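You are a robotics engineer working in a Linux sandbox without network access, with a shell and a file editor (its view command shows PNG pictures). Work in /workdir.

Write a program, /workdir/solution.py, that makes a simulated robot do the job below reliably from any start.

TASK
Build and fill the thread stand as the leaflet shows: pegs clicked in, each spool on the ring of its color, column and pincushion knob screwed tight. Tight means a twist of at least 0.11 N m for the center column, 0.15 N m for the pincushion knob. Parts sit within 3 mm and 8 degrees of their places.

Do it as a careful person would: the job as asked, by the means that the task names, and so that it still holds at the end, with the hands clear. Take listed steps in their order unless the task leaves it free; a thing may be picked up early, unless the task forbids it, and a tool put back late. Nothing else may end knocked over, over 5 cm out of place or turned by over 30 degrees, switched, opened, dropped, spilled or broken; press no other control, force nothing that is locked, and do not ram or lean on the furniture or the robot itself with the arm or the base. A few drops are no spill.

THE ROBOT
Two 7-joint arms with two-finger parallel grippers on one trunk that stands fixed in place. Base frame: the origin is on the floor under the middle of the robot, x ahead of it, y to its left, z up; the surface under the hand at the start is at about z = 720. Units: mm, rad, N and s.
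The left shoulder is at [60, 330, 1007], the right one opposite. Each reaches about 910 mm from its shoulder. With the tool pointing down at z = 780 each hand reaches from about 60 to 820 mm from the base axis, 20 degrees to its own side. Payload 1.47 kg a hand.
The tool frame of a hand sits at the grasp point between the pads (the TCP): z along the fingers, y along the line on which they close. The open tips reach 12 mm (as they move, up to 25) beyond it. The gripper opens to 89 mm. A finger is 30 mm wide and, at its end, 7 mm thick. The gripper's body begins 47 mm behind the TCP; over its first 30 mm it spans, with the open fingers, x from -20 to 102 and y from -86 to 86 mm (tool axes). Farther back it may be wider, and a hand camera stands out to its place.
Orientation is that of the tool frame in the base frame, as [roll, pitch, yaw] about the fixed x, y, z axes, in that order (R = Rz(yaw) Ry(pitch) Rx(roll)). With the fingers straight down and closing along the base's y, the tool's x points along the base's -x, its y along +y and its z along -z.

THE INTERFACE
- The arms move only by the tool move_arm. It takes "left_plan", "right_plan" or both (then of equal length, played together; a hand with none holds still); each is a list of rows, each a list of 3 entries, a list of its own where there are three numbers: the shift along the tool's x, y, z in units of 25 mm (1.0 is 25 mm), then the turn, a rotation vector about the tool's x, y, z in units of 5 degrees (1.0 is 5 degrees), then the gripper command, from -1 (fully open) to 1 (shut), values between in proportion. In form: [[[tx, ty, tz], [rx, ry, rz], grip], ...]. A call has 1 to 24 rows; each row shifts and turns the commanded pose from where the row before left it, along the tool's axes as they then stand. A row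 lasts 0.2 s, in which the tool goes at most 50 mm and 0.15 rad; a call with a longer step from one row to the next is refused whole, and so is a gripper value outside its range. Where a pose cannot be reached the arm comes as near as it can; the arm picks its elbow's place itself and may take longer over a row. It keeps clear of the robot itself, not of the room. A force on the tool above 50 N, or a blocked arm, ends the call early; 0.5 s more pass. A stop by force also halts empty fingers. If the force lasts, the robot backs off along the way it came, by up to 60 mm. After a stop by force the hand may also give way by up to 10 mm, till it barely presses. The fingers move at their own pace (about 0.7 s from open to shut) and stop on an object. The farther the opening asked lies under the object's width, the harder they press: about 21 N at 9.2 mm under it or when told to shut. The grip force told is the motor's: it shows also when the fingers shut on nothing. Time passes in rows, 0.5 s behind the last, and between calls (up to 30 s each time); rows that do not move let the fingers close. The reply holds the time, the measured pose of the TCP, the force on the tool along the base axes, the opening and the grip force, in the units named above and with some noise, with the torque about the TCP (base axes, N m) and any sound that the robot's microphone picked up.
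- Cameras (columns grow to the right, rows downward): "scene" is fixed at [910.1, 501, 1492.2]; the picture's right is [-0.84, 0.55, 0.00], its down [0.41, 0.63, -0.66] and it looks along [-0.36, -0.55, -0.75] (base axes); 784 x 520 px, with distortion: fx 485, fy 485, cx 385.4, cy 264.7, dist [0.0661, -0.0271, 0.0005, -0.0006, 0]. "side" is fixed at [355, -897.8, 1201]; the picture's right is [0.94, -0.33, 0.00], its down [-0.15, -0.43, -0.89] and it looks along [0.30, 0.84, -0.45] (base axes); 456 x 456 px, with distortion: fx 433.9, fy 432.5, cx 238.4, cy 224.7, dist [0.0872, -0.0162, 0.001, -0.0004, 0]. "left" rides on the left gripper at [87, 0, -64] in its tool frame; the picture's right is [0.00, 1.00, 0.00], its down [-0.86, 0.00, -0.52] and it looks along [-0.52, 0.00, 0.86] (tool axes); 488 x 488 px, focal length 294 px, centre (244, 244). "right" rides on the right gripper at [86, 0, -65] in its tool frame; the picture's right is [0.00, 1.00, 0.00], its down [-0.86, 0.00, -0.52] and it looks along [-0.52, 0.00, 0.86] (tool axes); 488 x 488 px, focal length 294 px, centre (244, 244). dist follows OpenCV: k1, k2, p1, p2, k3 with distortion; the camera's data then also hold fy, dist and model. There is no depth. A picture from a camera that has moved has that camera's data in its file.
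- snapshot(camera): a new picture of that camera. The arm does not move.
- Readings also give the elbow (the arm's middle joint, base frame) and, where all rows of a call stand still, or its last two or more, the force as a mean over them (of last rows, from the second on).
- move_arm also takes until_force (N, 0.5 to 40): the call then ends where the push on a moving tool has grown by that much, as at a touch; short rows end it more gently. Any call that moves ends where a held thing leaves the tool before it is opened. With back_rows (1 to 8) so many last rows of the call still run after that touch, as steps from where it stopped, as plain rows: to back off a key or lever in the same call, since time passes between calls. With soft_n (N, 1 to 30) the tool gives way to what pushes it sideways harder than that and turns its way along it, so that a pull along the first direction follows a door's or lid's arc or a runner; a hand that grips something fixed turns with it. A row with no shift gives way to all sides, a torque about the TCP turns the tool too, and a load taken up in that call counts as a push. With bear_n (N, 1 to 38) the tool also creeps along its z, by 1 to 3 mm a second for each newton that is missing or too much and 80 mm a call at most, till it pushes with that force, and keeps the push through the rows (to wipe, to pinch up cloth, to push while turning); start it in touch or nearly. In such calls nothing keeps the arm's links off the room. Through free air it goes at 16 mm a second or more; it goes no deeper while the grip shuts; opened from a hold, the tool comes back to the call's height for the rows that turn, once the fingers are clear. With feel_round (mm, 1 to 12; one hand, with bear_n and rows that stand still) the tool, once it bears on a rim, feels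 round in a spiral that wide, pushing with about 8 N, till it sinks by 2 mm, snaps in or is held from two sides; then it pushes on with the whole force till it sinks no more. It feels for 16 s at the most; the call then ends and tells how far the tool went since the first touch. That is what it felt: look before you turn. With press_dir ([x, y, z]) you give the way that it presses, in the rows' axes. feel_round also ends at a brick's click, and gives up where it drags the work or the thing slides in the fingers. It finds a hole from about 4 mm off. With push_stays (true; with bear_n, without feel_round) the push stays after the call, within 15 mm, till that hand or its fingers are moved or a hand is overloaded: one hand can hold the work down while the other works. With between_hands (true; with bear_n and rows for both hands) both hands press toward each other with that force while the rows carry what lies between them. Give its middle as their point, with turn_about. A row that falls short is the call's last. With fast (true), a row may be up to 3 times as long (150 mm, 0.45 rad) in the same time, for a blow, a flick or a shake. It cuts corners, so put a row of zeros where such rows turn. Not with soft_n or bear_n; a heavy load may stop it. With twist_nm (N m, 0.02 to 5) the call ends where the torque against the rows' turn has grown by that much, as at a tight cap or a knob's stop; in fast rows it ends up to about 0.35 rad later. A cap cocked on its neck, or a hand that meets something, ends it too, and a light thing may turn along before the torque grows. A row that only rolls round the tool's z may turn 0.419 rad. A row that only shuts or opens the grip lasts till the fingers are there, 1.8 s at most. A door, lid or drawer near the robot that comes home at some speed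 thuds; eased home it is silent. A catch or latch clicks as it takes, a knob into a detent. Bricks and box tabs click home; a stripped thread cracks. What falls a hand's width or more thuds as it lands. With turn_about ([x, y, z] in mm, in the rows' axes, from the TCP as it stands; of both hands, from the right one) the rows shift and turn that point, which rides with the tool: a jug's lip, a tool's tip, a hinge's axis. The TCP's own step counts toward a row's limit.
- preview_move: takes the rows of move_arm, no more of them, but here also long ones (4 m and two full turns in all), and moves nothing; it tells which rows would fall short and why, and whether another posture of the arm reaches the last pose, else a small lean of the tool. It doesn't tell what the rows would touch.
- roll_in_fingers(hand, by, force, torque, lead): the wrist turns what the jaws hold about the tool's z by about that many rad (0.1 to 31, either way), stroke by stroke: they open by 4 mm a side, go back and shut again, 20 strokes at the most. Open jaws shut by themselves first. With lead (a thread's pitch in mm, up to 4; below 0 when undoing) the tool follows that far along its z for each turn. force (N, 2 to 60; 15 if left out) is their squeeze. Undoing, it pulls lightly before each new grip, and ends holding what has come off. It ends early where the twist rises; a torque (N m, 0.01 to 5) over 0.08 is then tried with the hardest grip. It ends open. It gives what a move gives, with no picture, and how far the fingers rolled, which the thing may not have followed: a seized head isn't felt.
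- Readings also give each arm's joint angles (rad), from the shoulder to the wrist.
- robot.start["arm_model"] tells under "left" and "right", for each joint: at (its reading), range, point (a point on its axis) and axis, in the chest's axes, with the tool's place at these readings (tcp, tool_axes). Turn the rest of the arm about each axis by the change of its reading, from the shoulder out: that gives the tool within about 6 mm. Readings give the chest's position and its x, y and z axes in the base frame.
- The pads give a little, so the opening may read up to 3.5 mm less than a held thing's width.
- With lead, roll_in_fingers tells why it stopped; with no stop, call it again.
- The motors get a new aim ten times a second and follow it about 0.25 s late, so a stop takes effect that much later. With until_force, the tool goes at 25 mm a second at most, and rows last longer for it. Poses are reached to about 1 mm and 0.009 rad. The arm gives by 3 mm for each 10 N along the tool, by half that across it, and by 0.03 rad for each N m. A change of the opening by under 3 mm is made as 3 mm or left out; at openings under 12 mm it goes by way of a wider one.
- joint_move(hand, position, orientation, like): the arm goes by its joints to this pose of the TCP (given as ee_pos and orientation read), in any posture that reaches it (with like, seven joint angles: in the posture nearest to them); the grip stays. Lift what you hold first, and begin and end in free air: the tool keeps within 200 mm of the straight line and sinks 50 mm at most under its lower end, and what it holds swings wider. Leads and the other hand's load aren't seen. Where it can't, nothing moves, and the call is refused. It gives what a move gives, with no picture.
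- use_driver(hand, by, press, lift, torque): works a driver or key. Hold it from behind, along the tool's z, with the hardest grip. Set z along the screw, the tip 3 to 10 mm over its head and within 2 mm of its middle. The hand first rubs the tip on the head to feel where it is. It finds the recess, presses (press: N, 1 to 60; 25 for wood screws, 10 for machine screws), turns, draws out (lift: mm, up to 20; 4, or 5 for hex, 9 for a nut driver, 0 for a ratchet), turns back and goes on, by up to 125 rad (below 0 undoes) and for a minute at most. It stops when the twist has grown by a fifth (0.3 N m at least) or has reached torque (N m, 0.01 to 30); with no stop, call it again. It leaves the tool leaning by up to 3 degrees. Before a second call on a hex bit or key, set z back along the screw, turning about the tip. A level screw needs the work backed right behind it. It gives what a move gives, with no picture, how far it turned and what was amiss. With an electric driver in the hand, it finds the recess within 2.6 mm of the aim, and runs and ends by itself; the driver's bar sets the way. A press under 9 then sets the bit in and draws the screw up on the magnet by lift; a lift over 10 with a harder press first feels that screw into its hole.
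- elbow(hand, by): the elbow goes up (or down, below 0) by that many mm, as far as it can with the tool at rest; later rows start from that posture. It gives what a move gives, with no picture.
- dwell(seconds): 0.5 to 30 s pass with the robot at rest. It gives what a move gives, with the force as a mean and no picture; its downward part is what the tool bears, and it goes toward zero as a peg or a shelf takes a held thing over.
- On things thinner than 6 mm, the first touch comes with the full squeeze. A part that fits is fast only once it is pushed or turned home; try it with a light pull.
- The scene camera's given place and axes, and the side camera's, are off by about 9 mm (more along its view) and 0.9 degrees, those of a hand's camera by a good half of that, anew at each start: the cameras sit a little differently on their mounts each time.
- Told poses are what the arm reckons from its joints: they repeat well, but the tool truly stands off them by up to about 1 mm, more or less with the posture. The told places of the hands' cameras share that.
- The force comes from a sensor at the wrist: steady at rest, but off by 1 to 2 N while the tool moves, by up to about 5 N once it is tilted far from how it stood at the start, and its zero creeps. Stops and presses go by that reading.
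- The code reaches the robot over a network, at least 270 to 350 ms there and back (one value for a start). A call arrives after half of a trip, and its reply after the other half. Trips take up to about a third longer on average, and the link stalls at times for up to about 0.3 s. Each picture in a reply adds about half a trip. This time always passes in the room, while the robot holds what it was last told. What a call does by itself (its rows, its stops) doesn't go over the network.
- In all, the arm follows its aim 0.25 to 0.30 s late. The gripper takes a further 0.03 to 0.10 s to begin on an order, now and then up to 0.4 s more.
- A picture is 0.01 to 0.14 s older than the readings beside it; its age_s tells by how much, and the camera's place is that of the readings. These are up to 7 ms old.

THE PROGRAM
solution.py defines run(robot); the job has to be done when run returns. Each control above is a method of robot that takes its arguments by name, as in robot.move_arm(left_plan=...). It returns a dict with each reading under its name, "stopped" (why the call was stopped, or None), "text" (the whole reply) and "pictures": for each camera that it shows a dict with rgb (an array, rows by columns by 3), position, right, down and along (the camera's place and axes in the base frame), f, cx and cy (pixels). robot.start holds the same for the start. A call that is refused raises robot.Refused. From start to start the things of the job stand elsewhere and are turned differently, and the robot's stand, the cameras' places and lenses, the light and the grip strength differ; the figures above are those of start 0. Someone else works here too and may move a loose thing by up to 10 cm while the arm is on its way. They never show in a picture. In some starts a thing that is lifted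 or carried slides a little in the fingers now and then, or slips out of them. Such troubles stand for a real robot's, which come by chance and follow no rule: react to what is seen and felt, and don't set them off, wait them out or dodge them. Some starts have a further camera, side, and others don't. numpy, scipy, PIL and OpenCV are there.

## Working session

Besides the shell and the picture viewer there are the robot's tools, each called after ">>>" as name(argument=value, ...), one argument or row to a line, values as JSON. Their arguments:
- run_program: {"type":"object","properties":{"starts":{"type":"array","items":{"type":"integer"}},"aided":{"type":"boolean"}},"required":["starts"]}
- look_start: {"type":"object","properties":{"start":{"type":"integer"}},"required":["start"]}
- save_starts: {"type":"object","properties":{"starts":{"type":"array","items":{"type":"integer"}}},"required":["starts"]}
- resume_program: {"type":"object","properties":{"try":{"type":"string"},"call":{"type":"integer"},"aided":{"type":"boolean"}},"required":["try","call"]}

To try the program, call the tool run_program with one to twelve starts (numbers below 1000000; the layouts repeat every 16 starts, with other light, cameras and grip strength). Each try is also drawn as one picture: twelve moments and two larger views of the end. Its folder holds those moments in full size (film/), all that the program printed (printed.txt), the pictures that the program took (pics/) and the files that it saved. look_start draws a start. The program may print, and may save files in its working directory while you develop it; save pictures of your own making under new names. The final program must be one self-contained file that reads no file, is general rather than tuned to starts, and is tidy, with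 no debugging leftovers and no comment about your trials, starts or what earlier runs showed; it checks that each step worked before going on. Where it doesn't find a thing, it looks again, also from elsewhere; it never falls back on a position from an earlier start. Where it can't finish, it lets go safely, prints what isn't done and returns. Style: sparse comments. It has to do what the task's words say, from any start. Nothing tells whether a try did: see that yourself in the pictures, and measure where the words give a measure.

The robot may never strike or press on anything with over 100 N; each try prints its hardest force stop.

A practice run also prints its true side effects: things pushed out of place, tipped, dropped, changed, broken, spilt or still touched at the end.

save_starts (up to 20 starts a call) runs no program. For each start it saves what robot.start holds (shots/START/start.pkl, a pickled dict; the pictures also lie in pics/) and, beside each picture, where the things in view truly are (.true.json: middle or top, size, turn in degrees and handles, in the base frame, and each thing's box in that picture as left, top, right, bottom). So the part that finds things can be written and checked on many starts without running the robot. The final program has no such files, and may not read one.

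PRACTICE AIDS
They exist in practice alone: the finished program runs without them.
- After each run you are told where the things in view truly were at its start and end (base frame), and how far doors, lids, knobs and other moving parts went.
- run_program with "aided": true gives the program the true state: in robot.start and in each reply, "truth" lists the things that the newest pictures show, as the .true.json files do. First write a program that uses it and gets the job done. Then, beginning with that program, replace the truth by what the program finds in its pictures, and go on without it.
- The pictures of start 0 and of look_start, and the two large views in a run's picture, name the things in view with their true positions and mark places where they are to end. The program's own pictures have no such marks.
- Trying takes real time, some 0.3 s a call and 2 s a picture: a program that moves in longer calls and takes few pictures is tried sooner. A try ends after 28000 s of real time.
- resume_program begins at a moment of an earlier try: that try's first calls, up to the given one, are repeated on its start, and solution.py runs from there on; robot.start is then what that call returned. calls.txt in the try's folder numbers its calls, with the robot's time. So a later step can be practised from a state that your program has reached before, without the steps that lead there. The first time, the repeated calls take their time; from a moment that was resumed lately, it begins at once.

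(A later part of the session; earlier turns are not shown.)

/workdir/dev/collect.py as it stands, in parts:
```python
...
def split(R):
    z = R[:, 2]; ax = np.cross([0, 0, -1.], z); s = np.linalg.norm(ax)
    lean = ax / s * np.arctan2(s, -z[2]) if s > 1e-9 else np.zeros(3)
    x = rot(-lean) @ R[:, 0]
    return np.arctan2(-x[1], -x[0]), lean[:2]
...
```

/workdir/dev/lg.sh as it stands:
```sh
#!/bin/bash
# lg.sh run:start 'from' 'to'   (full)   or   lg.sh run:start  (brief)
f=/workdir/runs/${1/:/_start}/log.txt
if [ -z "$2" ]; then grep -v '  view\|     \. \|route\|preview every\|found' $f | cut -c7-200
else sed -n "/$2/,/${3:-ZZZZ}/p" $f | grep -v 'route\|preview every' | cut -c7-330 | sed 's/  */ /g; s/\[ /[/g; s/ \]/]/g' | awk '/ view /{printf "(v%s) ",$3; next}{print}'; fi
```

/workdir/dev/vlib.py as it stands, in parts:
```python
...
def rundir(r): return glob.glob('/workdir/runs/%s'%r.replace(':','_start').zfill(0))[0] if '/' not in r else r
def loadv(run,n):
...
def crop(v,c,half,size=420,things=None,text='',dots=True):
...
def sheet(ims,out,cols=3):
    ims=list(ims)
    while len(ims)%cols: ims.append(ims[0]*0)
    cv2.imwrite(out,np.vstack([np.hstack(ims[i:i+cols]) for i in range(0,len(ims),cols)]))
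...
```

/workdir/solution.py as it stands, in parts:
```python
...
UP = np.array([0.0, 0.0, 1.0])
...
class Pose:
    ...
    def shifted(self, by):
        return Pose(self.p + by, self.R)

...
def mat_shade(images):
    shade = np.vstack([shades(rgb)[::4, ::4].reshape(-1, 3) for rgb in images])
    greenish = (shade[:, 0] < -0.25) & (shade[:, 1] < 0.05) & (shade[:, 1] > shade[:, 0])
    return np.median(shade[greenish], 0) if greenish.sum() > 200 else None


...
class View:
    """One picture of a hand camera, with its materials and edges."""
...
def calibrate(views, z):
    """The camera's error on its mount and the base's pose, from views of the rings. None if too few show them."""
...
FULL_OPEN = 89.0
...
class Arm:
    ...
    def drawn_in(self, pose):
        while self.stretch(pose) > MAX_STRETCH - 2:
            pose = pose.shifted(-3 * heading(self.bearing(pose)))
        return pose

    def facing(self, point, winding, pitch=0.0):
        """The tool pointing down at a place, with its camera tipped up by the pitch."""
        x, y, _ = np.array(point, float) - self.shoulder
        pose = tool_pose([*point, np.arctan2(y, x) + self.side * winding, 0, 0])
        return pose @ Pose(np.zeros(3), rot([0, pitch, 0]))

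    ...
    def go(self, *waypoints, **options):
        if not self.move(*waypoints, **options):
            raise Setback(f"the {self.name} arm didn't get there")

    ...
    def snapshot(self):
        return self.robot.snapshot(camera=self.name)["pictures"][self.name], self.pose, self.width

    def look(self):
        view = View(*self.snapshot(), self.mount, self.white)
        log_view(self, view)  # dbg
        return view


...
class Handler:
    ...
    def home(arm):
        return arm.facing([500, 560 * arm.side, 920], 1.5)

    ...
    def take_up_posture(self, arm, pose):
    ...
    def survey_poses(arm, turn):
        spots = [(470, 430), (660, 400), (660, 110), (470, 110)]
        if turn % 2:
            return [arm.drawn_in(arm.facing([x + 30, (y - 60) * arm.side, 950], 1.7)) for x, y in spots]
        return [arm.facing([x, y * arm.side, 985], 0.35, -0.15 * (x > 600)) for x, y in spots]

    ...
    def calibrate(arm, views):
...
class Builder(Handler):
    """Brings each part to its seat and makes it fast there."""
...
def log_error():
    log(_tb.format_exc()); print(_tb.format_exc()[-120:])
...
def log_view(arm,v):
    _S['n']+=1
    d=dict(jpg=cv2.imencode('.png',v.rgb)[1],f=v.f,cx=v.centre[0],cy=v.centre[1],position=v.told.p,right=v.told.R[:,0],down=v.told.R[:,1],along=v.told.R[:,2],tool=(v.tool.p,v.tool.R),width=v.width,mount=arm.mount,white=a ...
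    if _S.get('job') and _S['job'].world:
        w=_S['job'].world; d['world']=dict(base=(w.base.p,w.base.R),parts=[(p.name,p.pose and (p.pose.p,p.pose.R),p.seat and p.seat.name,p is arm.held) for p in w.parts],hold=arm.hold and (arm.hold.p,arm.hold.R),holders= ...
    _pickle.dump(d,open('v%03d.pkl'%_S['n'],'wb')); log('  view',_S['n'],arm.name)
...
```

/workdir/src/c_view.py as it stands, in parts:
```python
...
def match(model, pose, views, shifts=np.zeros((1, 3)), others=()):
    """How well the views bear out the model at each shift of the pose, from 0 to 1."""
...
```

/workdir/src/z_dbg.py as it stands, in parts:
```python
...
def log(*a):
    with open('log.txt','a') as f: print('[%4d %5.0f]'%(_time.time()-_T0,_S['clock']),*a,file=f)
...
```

View /workdir/runs/009_start28/film.png

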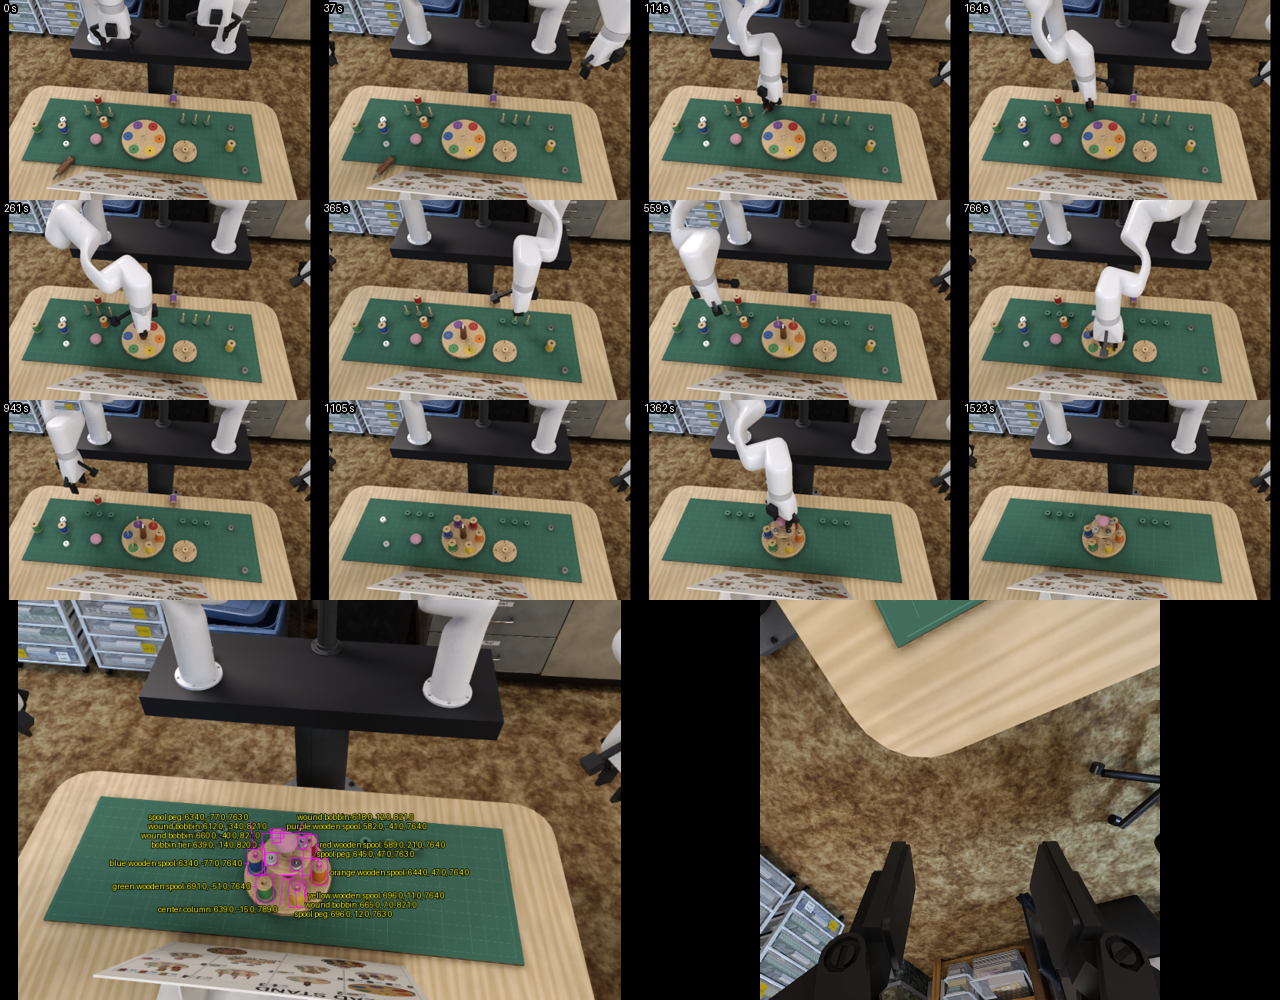

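```bash
cd /workdir; dev/lg.sh 009:17 '===== peg at blue' '===== peg at green' | cut -c1-170 | sed 's/ T [^w]* w/ w/; s/ q [^|]*//'; dev/lg.sh 009:22 '===== peg at red' '===== peg at purple' | cut -c1-170 | sed 's/ T [^w]* w/ w/; s/ q [^|]*//'
```

```text
 487] ===== peg at blue
 487] plan peg right final pitch 0 w 7 depth 9.0 open 21 [548. -215.7 797. -1.7 -0. -0.] [637.7 -77.3 801. -4.2 0. -0.]
 491] . r [534.1 -289.3 842.1] [-1.75 -0.01 -0.] F [0.3 -0.4 0.5] w 59.9 0.1
(v50)  491] measure peg [549.1 -215.8 759.8] moved [1.2 -0.2 -0.] tilt 0.1 0.79 0.8
 494] . r [548.7 -215.8 829.9] [-1.75 -0.01 -0.] F [0.6 -0.4 0.6] w 59.9 0.0
(v51)  494] measure peg [549.1 -215.8 759.2] moved [-0. 0.1 -0.6] tilt 0.2 0.8 0.59
 496] . r [548.9 -216.6 823.3] [-1.75 0. 0.] F [0.6 -0.1 0.7] w 20.9 0.0
 498] . r [548.3 -216.3 796.3] [-1.75 0. 0.01] F [0.5 -0.4 0.8] w 20.9 0.0
 499] . r [548.7 -216.2 796.7] [-1.75 0. 0.] F [1.4 -0.4 0.9] w 6.8 27.4
 499] gripped 6.8 [0.4 0.4 16.5]
 500] . r [548.6 -216.2 820.4] [-1.75 0. 0.] F [0.9 -0.3 0.4] w 6.8 27.6
 506] . r [604.1 -11.3 839.4] [-4.24 -0. -0.] F [0.4 -0.4 0.3] w 6.8 27.9
(v52)  506] carrier base [640.2 -15.1 726.7] 26.7 0.67
 506] in hand [2. 1.4 0.] [0.001 -0.01 0.] [0.46] slid [0.6 1.4 2.7] [-0.02 -0. 0.] 0.52
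 509] . r [635.8 -74.8 822.6] [-4.24 0.01 -0.01] F [0.3 -0.5 0.7] w 6.8 27.8
(v53)  509] in hand [0.8 -0.1 0.] [0.001 0.009 -0.] [0.53] slid [-2.7 -0.4 16.7] [0.04 0.01 0.] 0.69
 509] carrier base [640.4 -15.5 726.6] 26.6 0.65
 511] . r [636.8 -74.1 834.1] [-4.24 -0.03 -0.02] F [0.6 -0.4 0.3] w 6.8 27.7
 513] . r [635.9 -73.2 815.9] [-4.24 -0.04 -0.01] F [0.4 -0.7 -0.1] w 6.8 27.6
 513] probe [-0.5 0.5] -10.6 -0.4
 513] at [-0.5 0.5 -2.1] -0.4
 514] . r [635.4 -74. 812.7] [-4.24 -0.04 -0.01] F [-0.1 -1. 2.7] w 6.8 27.9
 515] . r [635.8 -73.8 812.6] [-4.24 -0.04 -0.01] F [-1.3 -1.1 7.4] w 6.8 28.2
 517] . r [636.1 -73.8 812.2] [-4.24 -0.04 -0.01] F [-2.4 -0.9 12.6] w 6.8 27.7
 517] pushed [-0.3 -0.1 -5.8] 12.3 0
 518] . r [637.6 -73.8 815.5] [-4.24 -0.04 -0.01] F [0.7 -0.5 0.3] w 6.8 28.0
 519] . r [637.5 -73.8 815.6] [-4.24 -0.04 -0.01] F [0.7 -0.5 0.2] w 14.0 0.1
 521] . r [637.4 -73.9 846.9] [-4.24 -0.04 -0.01] F [0.7 -0.3 0.5] w 14.0 0.1
 522] . r [636.2 -76.5 835.4] [-4.24 -0.04 -0.01] F [0.7 -0.4 0.3] w 0.0 23.0
 525] . r [636.3 -76.7 819.5] [-4.24 -0.04 -0.01] F [0.7 -0.6 0.2] w 0.0 22.8
 526] . r [635.1 -76.2 815.1] [-4.24 -0.04 -0.01] F [0.1 -0.5 0.5] w 0.0 22.6
 527] . r [635.7 -77.1 811.3] [-4.24 -0.04 -0.01] F [0.6 -0.3 0.6] w 0.0 23.0
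 529] . r [636.4 -76.6 847.5] [-4.24 -0.04 -0.01] F [0.6 -0.4 0.1] w 30.1 0.1
(v54)  529] carrier base [640.6 -15.5 726.8] 26.6 0.63
 529] placed peg at blue [0. -0.1 0.9] -0.0 0.65
 529] ===== peg at green
 379] ===== peg at red
 379] plan peg left final pitch 0 w 7 depth 9.0 open 21 [549. 185. 796.6 0.7 -0. 0.] [589.6 -33.3 800.7 -0. 0. -0.]
 386] . l [605. 233.2 841.2] [0.7 0. 0.] F [-0.2 -0.1 0.2] w 59.8 0.0
 387] . l [605. 233.6 841.5] [0.7 0. 0.] F [-0.2 0.1 0.6] w 59.8 0.0
(v41)  387] measure peg [550.1 185.3 759.5] moved [1.2 0.3 0.] tilt 0.1 0.72 0.78
 389] . l [549.7 185.7 830.4] [0.7 0. 0.] F [-0.4 0.3 0.5] w 59.8 0.0
(v42)  389] measure peg [550. 185.3 759.4] moved [-0.2 0. -0.1] tilt 0.1 0.77 0.58
 391] . l [549.9 185.1 823.8] [0.7 0. 0.] F [-0.2 0.2 0.7] w 20.6 0.0
 393] . l [550.2 185.4 796.6] [0.7 0. 0.] F [-0.3 0. 0.9] w 20.6 0.1
 395] . l [550.1 185.4 796.5] [0.7 0. 0.] F [-0.4 0.2 1.1] w 6.6 27.7
 395] gripped 6.6 [0.2 -0. 16.1]
 396] . l [549.9 185.6 821.] [0.7 0. 0.] F [-0.5 0. 0.2] w 6.6 27.4
 399] . l [665. -34.6 837.9] [-0.02 0. 0.] F [-0.6 -0.2 1.] w 6.6 27.3
(v43)  399] carrier base [642.9 -64.9 726.6] 29.1 0.73
 399] in hand [-0.3 0.6 0.] [0.002 0.001 0.] [0.04] slid [-0.4 0.4 22.8] [-0. 0.01 0.] 0.22
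 402] . l [588.6 -33.9 844.9] [-0.02 0. -0.01] F [0.1 0.2 0.4] w 6.6 27.7
(v44)  402] in hand [-0.1 -0.1 0.] [0.001 0.004 0.] [0.31] slid [-1.3 -0. 11.8] [-0.01 -0. 0.] 0.35
 402] carrier base [642.7 -64.9 726.6] 29.1 0.75
 404] . l [588.8 -33.8 839.6] [-0.02 0. -0.01] F [-0.1 0. 0.5] w 6.6 28.0
 406] . l [588.9 -34.1 820.7] [-0.02 0.01 -0.] F [-0.1 -0.2 0.9] w 6.6 28.0
 406] probe [0. 0.1] -11.2 0.4
 406] at [0. 0.1 -2.7] 0.4
 408] . l [588.1 -33.8 817.1] [-0.02 0.01 -0.] F [0.3 0.1 0.9] w 6.6 27.8
 409] . l [587.3 -33.3 813.] [-0.02 0.01 -0.] F [-0.1 -0.2 0.6] w 6.6 27.5
 410] . l [588.6 -33.8 812.3] [-0.02 0.01 -0.] F [-0.9 0.8 5.4] w 6.6 27.6
 410] pushed [-0.3 0.4 -11.1] 4.9 0
 412] . l [588.7 -33.8 813.4] [-0.02 0.01 -0.] F [0.2 0.1 0.4] w 6.6 27.9
 413] . l [588.8 -33.7 813.5] [-0.02 0.01 -0.] F [0.1 0.1 0.4] w 14.0 0.0
 414] . l [589. -34.6 847.] [-0.02 0.01 -0.] F [-0.3 -0.1 0.6] w 14.0 0.2
 416] . l [589.1 -33.4 834.7] [-0.02 0.01 -0.] F [-0.3 0.4 0.3] w 0.0 22.7
 418] . l [589.9 -33.9 818.9] [-0.02 0.01 -0.] F [-0.3 0.1 0.9] w 0.0 22.6
 420] . l [588.8 -32.3 814.9] [-0.02 0.01 -0.] F [-0.3 0.5 0.9] w 0.0 22.9
 421] . l [588.1 -32.9 811.1] [-0.02 0.01 -0.] F [-0.4 0.2 0.3] w 0.0 22.8
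 423] . l [588.5 -32.9 806.9] [-0.02 0.01 -0.] F [0.1 0.4 1.1] w 0.0 22.5
 424] . l [589.4 -33.3 847.4] [-0.02 0.01 -0.] F [0. 0.1 0.7] w 30.1 0.1
(v45)  424] carrier base [642.6 -65.1 726.6] 29.1 0.76
 424] placed peg at red [-0.2 -0.6 -1.7] -0.0 0.53
 424] ===== peg at purple
```

```bash
cd /workdir/dev; python3 vlib.py 009:17 52:45:p 53:45:p 54:0 009:22 43:45:p 44:45:p 45:0
```

```text
(no output)
```

View /workdir/tmp/v.png

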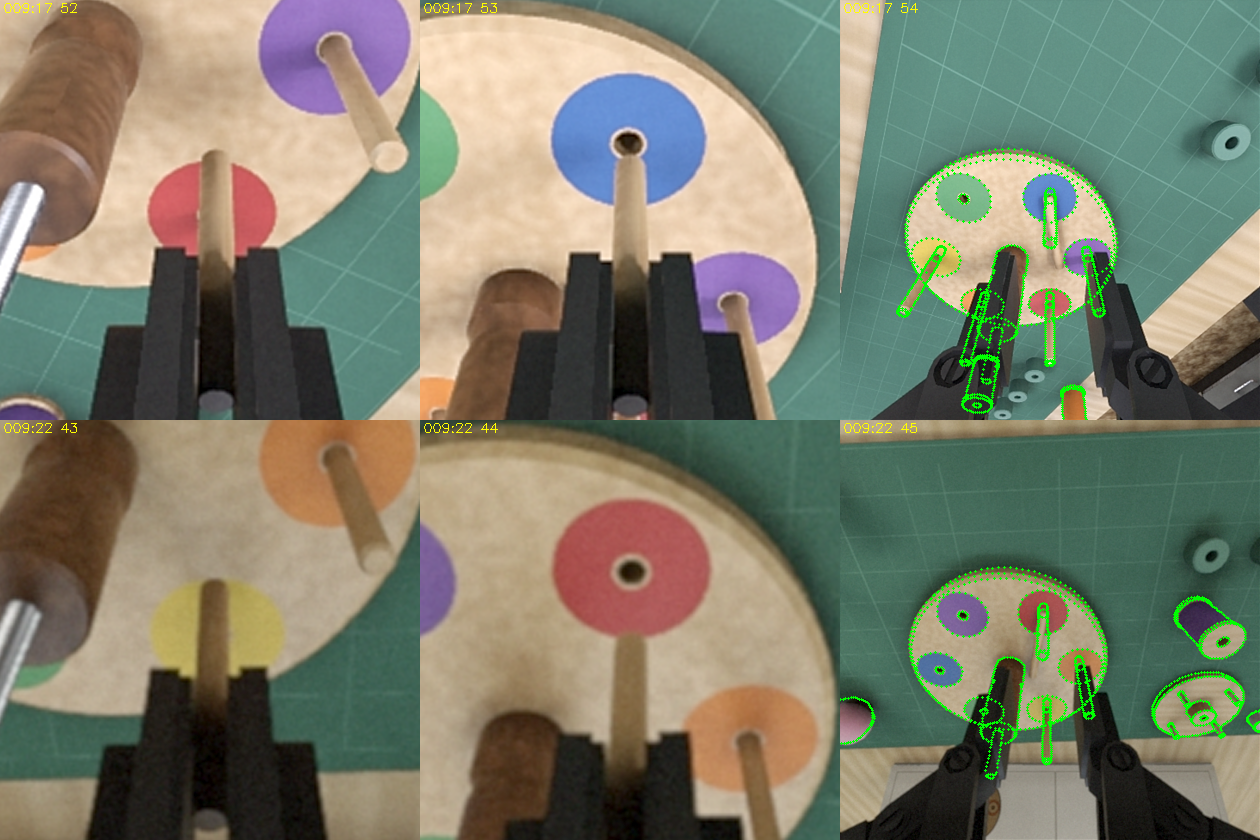

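```bash
cd /workdir; cat > dev/slid.py <<'E'
import sys,re,glob
for f in sorted(glob.glob(f'/workdir/runs/{sys.argv[1]}_start*/log.txt')):
    seat=''; 
    for l in open(f):
        if '=====' in l: seat=l.split('===== ')[1].strip()
        if ' view ' in l: v=l.split()[-2]
        if 'in hand' in l:
            a=[float(x) for x in re.findall(r'-?\d+\.\d*',l.split('in hand')[1])]
            if len(a)<14: continue
            if a[13]>a[6]+0.1 or a[6]<0.3 or abs(a[0])>2.5: print(f.split('/')[-2][9:],seat,'v'+v,'still',a[:2],a[6],'slid',a[7:10],a[10],a[13])
E
python3 dev/slid.py 009; dev/lg.sh 009:21 | sed 's/  */ /g; s/\[ /[/g; s/ \]/]/g' | sed -n '/===== green spool/,$p' | cut -c1-150 | head -40
```

```text
17 center column v21 still [-0.4, 1.5] 0.39 slid [-2.1, 1.4, 0.8] 0.0 0.61
17 peg at blue v53 still [0.8, -0.1] 0.53 slid [-2.7, -0.4, 16.7] 0.04 0.69
17 peg at green v58 still [-0.2, -0.7] 0.51 slid [-1.3, -1.3, 11.7] 0.03 0.65
21 center column v21 still [0.6, 0.1] 0.05 slid [-4.9, 0.9, 0.3] 0.0 0.02
21 center column v25 still [0.2, -0.3] 0.32 slid [-2.7, -1.1, 2.7] 0.03 0.49
21 red spool v70 still [0.0, -0.1] 0.28 slid [-0.9, -1.2, 2.7] 0.01 0.4
21 purple spool v75 still [-0.1, -0.2] 0.58 slid [-0.7, -0.3, 1.3] 0.0 0.69
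21 blue spool v79 still [0.4, -0.3] 0.52 slid [1.4, -0.0, 1.5] 0.01 0.72
21 green spool v88 still [0.4, 0.3] 0.46 slid [-0.5, 0.4, 2.8] 0.02 0.74
22 peg at orange v40 still [0.1, 0.6] 0.45 slid [-1.9, 0.9, 11.4] 0.03 0.6
22 peg at red v43 still [-0.3, 0.6] 0.04 slid [-0.4, 0.4, 22.8] -0.0 0.22
22 red spool v70 still [0.7, -0.8] 0.5 slid [-0.4, -0.6, 1.5] 0.0 0.62
22 red spool v80 still [1.0, 1.5] 0.37 slid [2.7, 1.4, 2.5] -0.08 0.65
22 red spool v103 still [1.0, -0.6] 0.5 slid [-0.3, -0.4, 2.3] 0.0 0.63
23 center column v21 still [-0.1, -0.4] 0.54 slid [-0.6, -0.6, 1.6] 0.0 0.71
23 peg at orange v43 still [-0.5, 0.1] 0.49 slid [-3.4, -0.0, 14.7] 0.07 0.62
23 peg at green v58 still [1.4, -0.0] 0.29 slid [-0.1, 0.5, 2.6] -0.02 0.34
23 green spool v94 still [0.9, 1.0] 0.62 slid [-1.8, 0.4, 1.9] 0.04 0.75
23 pincushion knob v127 still [0.9, 1.0] 0.44 slid [-0.9, 0.9, 3.7] -0.01 0.73
26 peg at yellow v36 still [-0.5, 0.1] 0.5 slid [0.2, 0.1, 6.8] -0.01 0.61
26 peg at orange v40 still [-0.2, 0.1] 0.39 slid [-2.8, -0.1, 14.7] 0.04 0.53
26 peg at red v44 still [-0.2, -0.1] 0.29 slid [0.4, 0.0, 7.4] -0.02 0.29
26 orange spool v65 still [-0.1, -0.2] 0.53 slid [-0.9, -0.8, 1.5] 0.02 0.68
26 red spool v69 still [0.6, 0.5] 0.59 slid [-0.5, 0.6, 1.4] 0.01 0.73
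26 green spool v89 still [0.3, 1.1] 0.54 slid [0.3, 1.1, 2.2] 0.01 0.78
28 center column v24 still [-1.1, -0.2] 0.42 slid [0.3, 0.1, 1.2] -0.01 0.57
28 peg at red v46 still [0.2, 0.8] 0.14 slid [-0.1, 0.8, 22.3] 0.0 0.27
28 peg at purple v52 still [1.9, 0.6] 0.58 slid [0.1, 0.8, 4.2] -0.01 0.68
28 peg at blue v57 still [-0.9, -0.3] 0.46 slid [-0.1, -0.7, 8.1] 0.0 0.59
28 peg at blue v59 still [0.1, -0.1] 0.51 slid [-1.8, 0.2, 13.2] 0.03 0.62
28 orange spool v76 still [-0.0, -0.2] 0.53 slid [-1.3, -0.4, 1.2] 0.03 0.73
28 orange spool v80 still [0.5, -0.4] 0.6 slid [-0.1, -0.6, 0.5] 0.01 0.73
28 purple spool v91 still [0.7, -0.4] 0.4 slid [2.9, -0.3, 1.7] -0.05 0.64
 796] ===== green spool
 796] plan green spool right pitch 0 w 30 depth 12.0 open 44 [505.8 -48.3 766.9 -1.4 -0. -0.2] [553. 64. 771.3 -0.7 0. -0.]
 805] measure green spool [515.2 -47.5 741.6] moved [4. 0.9 -2.8] tilt 19.4 0.8 0.8
 805] SETBACK the green spool lay otherwise than it had seemed
 810] plan green spool left pitch 0 w 30 depth 12.0 open 44 [507.5 -47.7 763.4 1.2 0. -0.3] [553. -96. 771.3 0.7 0. -0.]
 814] measure green spool [514.4 -48.1 744.2] moved [-0.8 -0.6 2.6] tilt 22.6 0.81 0.81
 816] measure green spool [513.5 -47.1 743.4] moved [-0.8 1. -0.8] tilt 19.8 0.55 0.44
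 822] gripped 30.0 [0.4 -0.2 13.5]
 825] in hand [-0.4 0.4 -0.] [-0.005 -0.015 0.] [0.47] slid [0.2 0.1 2.] [0.02 -0. 0.] 0.39
 829] set down [0.4 -0. -1.6]
 851] plan green spool right final pitch 10 w 30 depth 12.0 open 44 [554.5 -98. 771.1 -1. 0.2 0.1] [740.3 -56.2 787.1 -3.2 -0. -0.2]
 855] measure green spool [553.4 -98.5 747.5] moved [-0. -2.5 -0.7] tilt 0.0 0.82 0.82
 857] measure green spool [553.4 -98.4 747.] moved [0. 0.1 -0.5] tilt 0.1 0.75 0.69
 862] gripped 29.6 [-0.2 0.2 12.7]
 869] carrier base [691.4 -21.3 726.2] 26.1 0.55
 869] in hand [0.4 0.3 0.] [-0. 0.004 -0.] [0.46] slid [-0.5 0.4 2.8] [0.02 0.01 0.] 0.74
 872] in hand [0.1 -0. -0.] [0.001 0.002 0.] [0.71] slid [-1.8 0.3 0.3] [0.03 -0.01 0.01] 0.65
 872] wider 6 0.47 0.47
 872] carrier base [691.7 -21.4 726.2] 26.0 0.47
 879] probe [0.4 0.4] -1.0 0.5
 879] at [0.4 0.4 49.5] 0.5
 880] at [0.2 0.3 49.5] 0.2
 882] at [0.4 0.7 49.5] 0.5
 884] carrier base [692.1 -21.4 726.2] 26.2 0.72
 884] placed green spool [0.2 0.3 21.1] -0.0 0.13
 888] carrier base [692.1 -21.3 726.1] 26.1 0.73
 888] placed green spool [-0.7 -0.3 13.6] -0.0 0.14
 891] carrier base [692.1 -21.2 726.] 26.1 0.74
 891] placed green spool [-0.4 -0.3 14.1] 0.0 0.11
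 891] SETBACK the green spool isn't in its place
 891] plan green spool right final pitch 10 w 30 depth 12.0 open 44 [740.8 -56. 801.1 -3.2 -0. -0.2] [741.3 -55.6 787.1 -3.2 -0. -0.2]
 896] measure green spool [710.7 -55.3 765.2] moved [-32.3 0.8 -13.1] tilt 4.3 0.34 0.34
 896] SETBACK the green spool lay otherwise than it had seemed
 896] Traceback (most recent call last):
 "solution.py", line 1758, in run
ilder.fill(seat)
~~~~~~~~~~^^^^^^
 "solution.py", line 1730, in fill
rt, final = self.choose(self.candidates(seat), self.seat_pose(seat), seat.depth)
 ~~~~~~~~~~~^^^^^^^^^^^^^^^^^^^^^^^^^^^^^^^^^^^^^^^^^^^^^^^^^^^^^^^^^
```

```bash
cd /workdir; grep -B16 -A3 'at \[ 0.4  0.7 49.5\]' runs/009_start21/log.txt | cut -c7-170 | sed 's/  */ /g; s/ T [^w]* w/ w/; s/ q [^|]*//'; for s in 17 21 22 23 26 28; do echo "#### $s"; dev/lg.sh 009:$s | sed 's/  */ /g; s/\[ /[/g; s/ \]/]/g' | sed -n '/===== yellow spool/,$p' | grep 'probe\|\] at \|=====' | sed 's/^ *[0-9]*\] //; s/ spool//' | awk '/=====/{printf "\n%s%s:",$2,$3; n++; next} /probe/{printf " P%s",$4; next} {z=$4; sub(/\]/,"",z); if(z!=last)printf " %s",z; last=z}' | tr '\n' ' ' | cut -c1-700; echo; done
```

```text
 869] view 88 right
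 869] carrier base [691.4 -21.3 726.2] 26.1 0.55
 869] in hand [0.4 0.3 0. ] [-0. 0.004 -0. ] [0.46] slid [-0.5 0.4 2.8] [0.02 0.01 0. ] 0.74
 869] route 0 2 [739.67 -54.88 852.61 -3.21 -0.02 -0.2 ]
 872] . r [739.4 -55.2 852.5] [-3.21 -0.03 -0.2 ] F [-0.2 1.2 -0.1] w 29.6 27.7
 872] view 89 right
 872] in hand [ 0.1 -0. -0. ] [0.001 0.002 0. ] [0.71] slid [-1.8 0.3 0.3] [ 0.03 -0.01 0.01] 0.65
 872] wider 6 0.47 0.47
 872] carrier base [691.7 -21.4 726.2] 26.0 0.47
 876] . r [739.6 -55.1 847. ] [-3.22 -0.03 -0.2 ] F [-0.2 1.1 0.1] w 29.6 28.6
 879] . r [740.2 -54.6 839.1] [-3.22 -0.03 -0.2 ] F [0.3 1.3 0.6] w 29.6 28.1| stopped in row 6 (right hand): TOUCH
 879] probe [0.4 0.4] -1.0 0.5
 879] at [ 0.4 0.4 49.5] 0.5
 880] . r [740. -54.7 839.1] [-3.22 -0.03 -0.2 ] F [0.2 1.3 0.3] w 29.6 28.0| stopped in row 3 (right hand): TOUCH
 880] at [ 0.2 0.3 49.5] 0.2
 882] . r [740.2 -54.3 839.1] [-3.22 -0.03 -0.2 ] F [-0.3 1.4 0.6] w 29.6 27.6| stopped in row 3 (right hand): TOUCH
 882] at [ 0.4 0.7 49.5] 0.5
 883] . r [739.5 -55.3 839.4] [-3.21 -0.02 -0.2 ] F [-0.2 1.2 -0.1] w 37.6 0.0
 884] . r [739.8 -55.1 835.8] [-3.21 -0.02 -0.2 ] F [0. 1. 0.3] w 37.6 0.1
 884] view 90 right
#### 17
 yellow: P-8.2 42.3 0. orange: P-51.2 -0.7 red: P-51.5 -1. purple: P-47.1 3.4 -0.5 blue: P-45.1 5.4 P-45.1 P-45.3 5.2 P-45.2 5.3

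#### 21
 yellow: P-51.1 -0.6 orange: P-51.2 -0.7 red: P-52.3 -1.8 purple: P-50.2 0.3 blue: P-41.2 9.3 -1.2 green: P-1.0 49.5

#### 22
 yellow: P-50.5 -0. orange: P-49.1 1.4 red: P-41.5 9. P-44.7 5.8 P-44.8 5.7 5.6 5.7 P-44.6 5.9 6. P-44.8 5.7 5.8 5.9 P-43.4 7.1

#### 23
 yellow: P-51.1 -0.6 orange: P-47.1 3.4 -0.3 red: P-51.4 -0.9 purple: P-49.3 1.2 blue: P1.8 P1.9 P1.8 P-7.8 42.7 -1.2 green: P-50.4 0.1 bobbintier: P-24.0 0.5 bobbin1: P-12.6 0.1 bobbin2: P0.6 P1.3 P1.1 P-13.4 -0. bobbin3: P1.5 P1.2 P1.4 P1.2 P1.2 P-13.3 -0.6 bobbin4: P-12.5 0.2 pincushionknob: P-0.8 6.9

#### 26
 yellow: P-51.0 -0.5 orange: P1.7 P1.9 P1.9 P1.8 P1.6 P-52.0 -1.5 red: P-51.7 -1.2 purple: P-50.4 0.1 blue: P1.3 P1.2 P1.3 P1.3 P1.3 P1.0 P1.2 P1.4 P1.4 P1.4 P-52.0 -1.5 green: P0.3 P0.4 P0.4 P0.1 P0.1 P0.5 P0.2 P0.3 P0.4 P0.4 P0.2 P-52.2 -1.7 bobbintier: P-24.0 0.5 bobbin1: P-12.6 -0. bobbin2: P-12.1 0.6 bobbin3: P-13.8 -0.2 bobbin4: P-13.0 -0.3 pincushionknob:

#### 28
 yellow: P-50.8 -0.3 orange: P2.2 P1.9 P2.1 P2.1 P2.0 P1.8 P2.0 P2.0 P1.9 P2.0 P2.1 P2.1 P1.9 P1.8 P2.2 P2.1 P2.1 P2.1 P2.1 P-51.5 -1. red: P-48.3 2.2 purple: P-50.5 -0. blue: P-50.3 0.2 green: P-49.8 0.7 bobbintier: P-7.1 17.4 0.5 bobbin1: P-12.9 -0.2 bobbin2: P1.1 P2.3 P2.0 P-12.6 0.1 bobbin3: P2.9 P1.9 P2.5 P-13.7 -0.2 bobbin4: P-12.0 0.7 pincushionknob: P-0.1 7.7
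```

```bash
cd /workdir/dev; cat > t9.py <<'E'
from vlib import *
ims=[]
for run,n in [('009:26',65),('009:26',89),('009:28',76),('009:21',88)]:
    v=loadv(run,n); m,p=v.held
    ims+=[crop(v,p([0,0,22]),30,size=400,things=[(m,p)],text=run)]
for run,n in [('009:26',65),('009:26',89),('009:28',76),('009:21',88)]:
    v=loadv(run,n-1); m0=loadv(run,n).held[0]; p=[p for m,p in v.things if m is m0][0]
    ims+=[crop(v,p([0,0,22]),30,size=400,things=[(m0,p)],text=run)]
sheet(ims,'/workdir/tmp/v.png',4)
E
python3 t9.py
```

```text
Traceback (most recent call last):
  File "/workdir/dev/t9.py", line 7, in <module>
    v=loadv(run,n-1); m0=loadv(run,n).held[0]; p=[p for m,p in v.things if m is m0][0]
                                                 ~~~~~~~~~~~~~~~~~~~~~~~~~~~~~~~~~~^^^
IndexError: list index out of range
```

View /workdir/tmp/v.png

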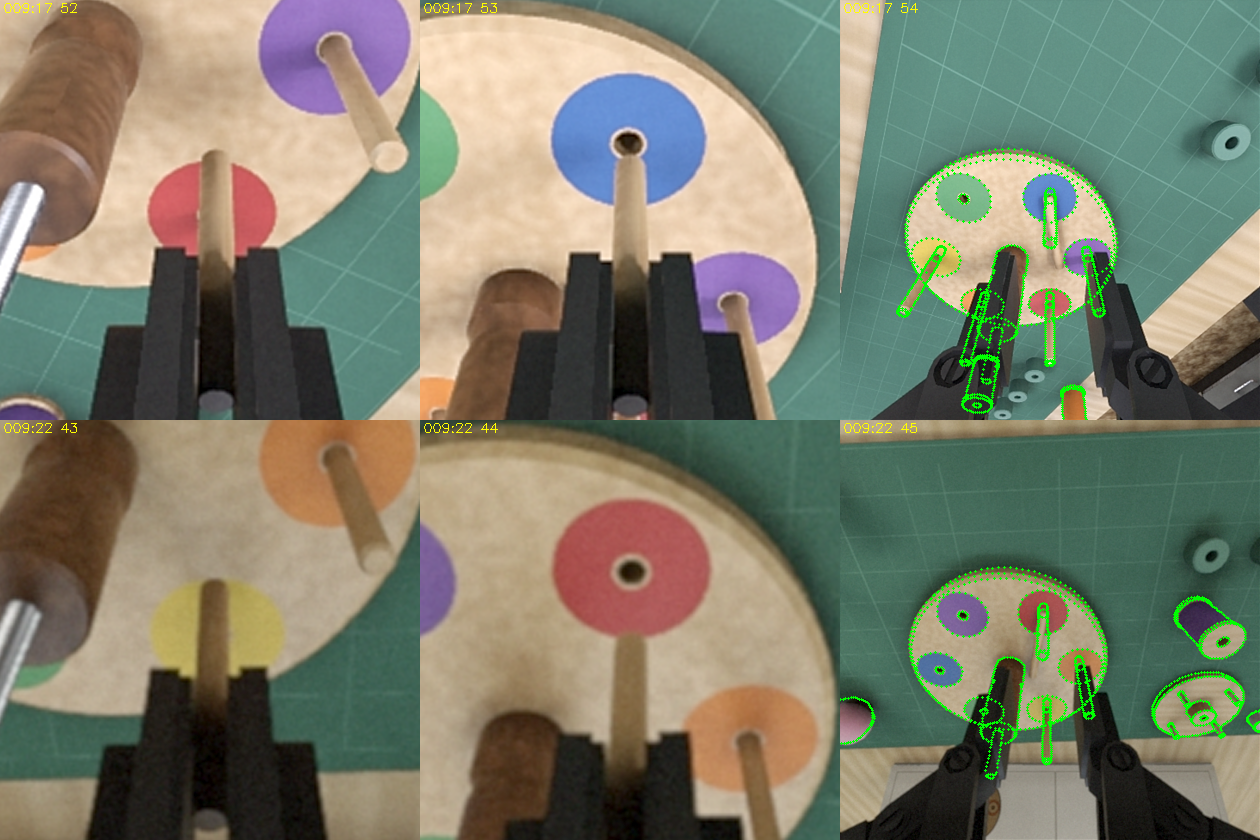

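```bash
cd /workdir/dev; cat > ds.py <<'E'
from vlib import *
import re
def episodes(run):
    """yields dict(seat, model, pick views, hand views, placed views, final touch z)"""
    out=[]; cur=None; v=None
    for l in open(rundir(run)+'/log.txt'):
        t=l[13:].strip()
        if t.startswith('plan '): cur=dict(run=run,plan=t,final=' final ' in t,name=re.match(r'plan (.*?) (left|right)',t)[1],pick=[],hand=[],placed=[],probes=[],at=None); out.append(cur)
        if t.startswith('view'): v=int(t.split()[1])
        if not cur: continue
        if t.startswith('measure'): cur['pick'].append(v)
        if t.startswith('in hand'): cur['hand'].append(v)
        if t.startswith('placed'): cur['placed'].append(v)
        if t.startswith('probe'): cur['probes'].append([float(x) for x in re.findall(r'-?\d+\.\d*',t)])
        if t.startswith('at '): cur['at']=[float(x) for x in re.findall(r'-?\d+\.\d*',t)]
    return out
E
cat > t9.py <<'E'
from ds import *
ims=[];ims2=[]
for run,name in [('009:26','orange spool'),('009:26','green spool'),('009:28','orange spool'),('009:21','yellow spool')]:
    e=[e for e in episodes(run) if e['final'] and e['name']==name and e['hand']][-1]
    v=loadv(run,e['hand'][0]); m,p=v.held
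    ims+=[crop(v,p([0,0,22]),28,size=400,things=[(m,p)],text=run)]
    v=loadv(run,e['pick'][0]); p=[p for k,p in loadv(run,e['pick'][1]).things if k is m][0]
    ims2+=[crop(v,p([0,0,22]),28,size=400,things=[(m,p)],text=run)]
sheet(ims+ims2,'/workdir/tmp/v.png',4)
E
python3 t9.py
```

```text
(no output)
```

View /workdir/tmp/v.png

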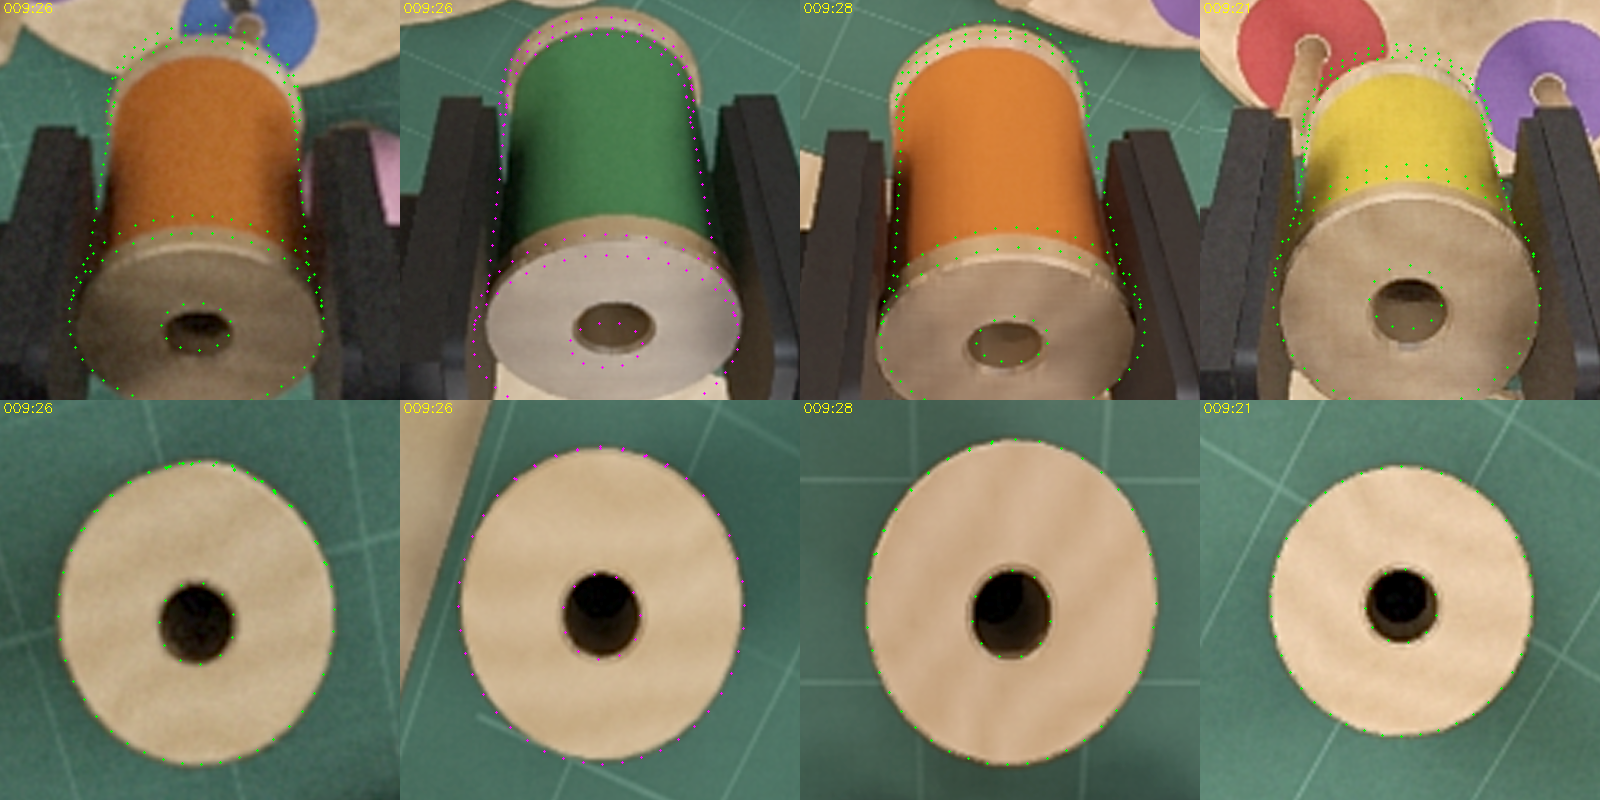

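```bash
cd /workdir; cat dev/build.py | head -30; cat > dev/x_cal.py <<'E'
def run(robot):
    b=Builder(robot)
    try:
        for arm in b.arms: b.take_up_posture(arm, b.survey_poses(arm, 0)[0])
        for arm in b.arms:
            shots=[]
            for pose in b.survey_poses(arm,0):
                arm.go(pose, opening=FULL_OPEN, rest=1); shots.append(arm.snapshot())
            arm.white = mat_shade([picture["rgb"] for picture, _, _ in shots])
            views = [View(*shot, arm.mount, arm.white) for shot in shots]
            for view in views: log_view(arm, view)
            mount,base=b.calibrate(arm,views)
            log('mount',mount.round(3),base.p.round(2))
            for height, windings in ((170, (5.4,4.4,3.4,2.4,1.4,0.4)), (72, (0.4,1.4,2.4,3.4,4.4,5.4))):
                for winding in windings:
                    arm.go(arm.drawn_in(arm.facing(base.p + height*UP, winding)), opening=50, rest=1)
                    arm.look()
            arm.go(arm.drawn_in(arm.aim.shifted(130*UP)),b.home(arm))
    except Exception: log_error()
E
python3 dev/build.py dev/x_cal.py; tail -3 solution.py
```

```text
import sys, glob, re
final='final' in sys.argv
parts=[open(f).read() for f in sorted(glob.glob('/workdir/src/[a-y]_*.py'))]
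s=''.join(p.rstrip('\n')+'\n\n\n' for p in parts).rstrip('\n')+'\n'
if final: s=''.join(l for l in s.splitlines(True) if not l.rstrip().endswith('# dbg'))
else:
    only=[a for a in sys.argv[1:] if not a.endswith('.py')]
    s+='\nONLY=%r\n'%(only or None)+open('/workdir/src/z_dbg.py').read()
    for a in sys.argv[1:]:
        if a.endswith('.py'): s+='\n'+open(a).read()
compile(s,'solution.py','exec'); open('/workdir/solution.py','w').write(s); print(len(s.splitlines()),'lines')
1813 lines
                    arm.look()
            arm.go(arm.drawn_in(arm.aim.shifted(130*UP)),b.home(arm))
    except Exception: log_error()
```

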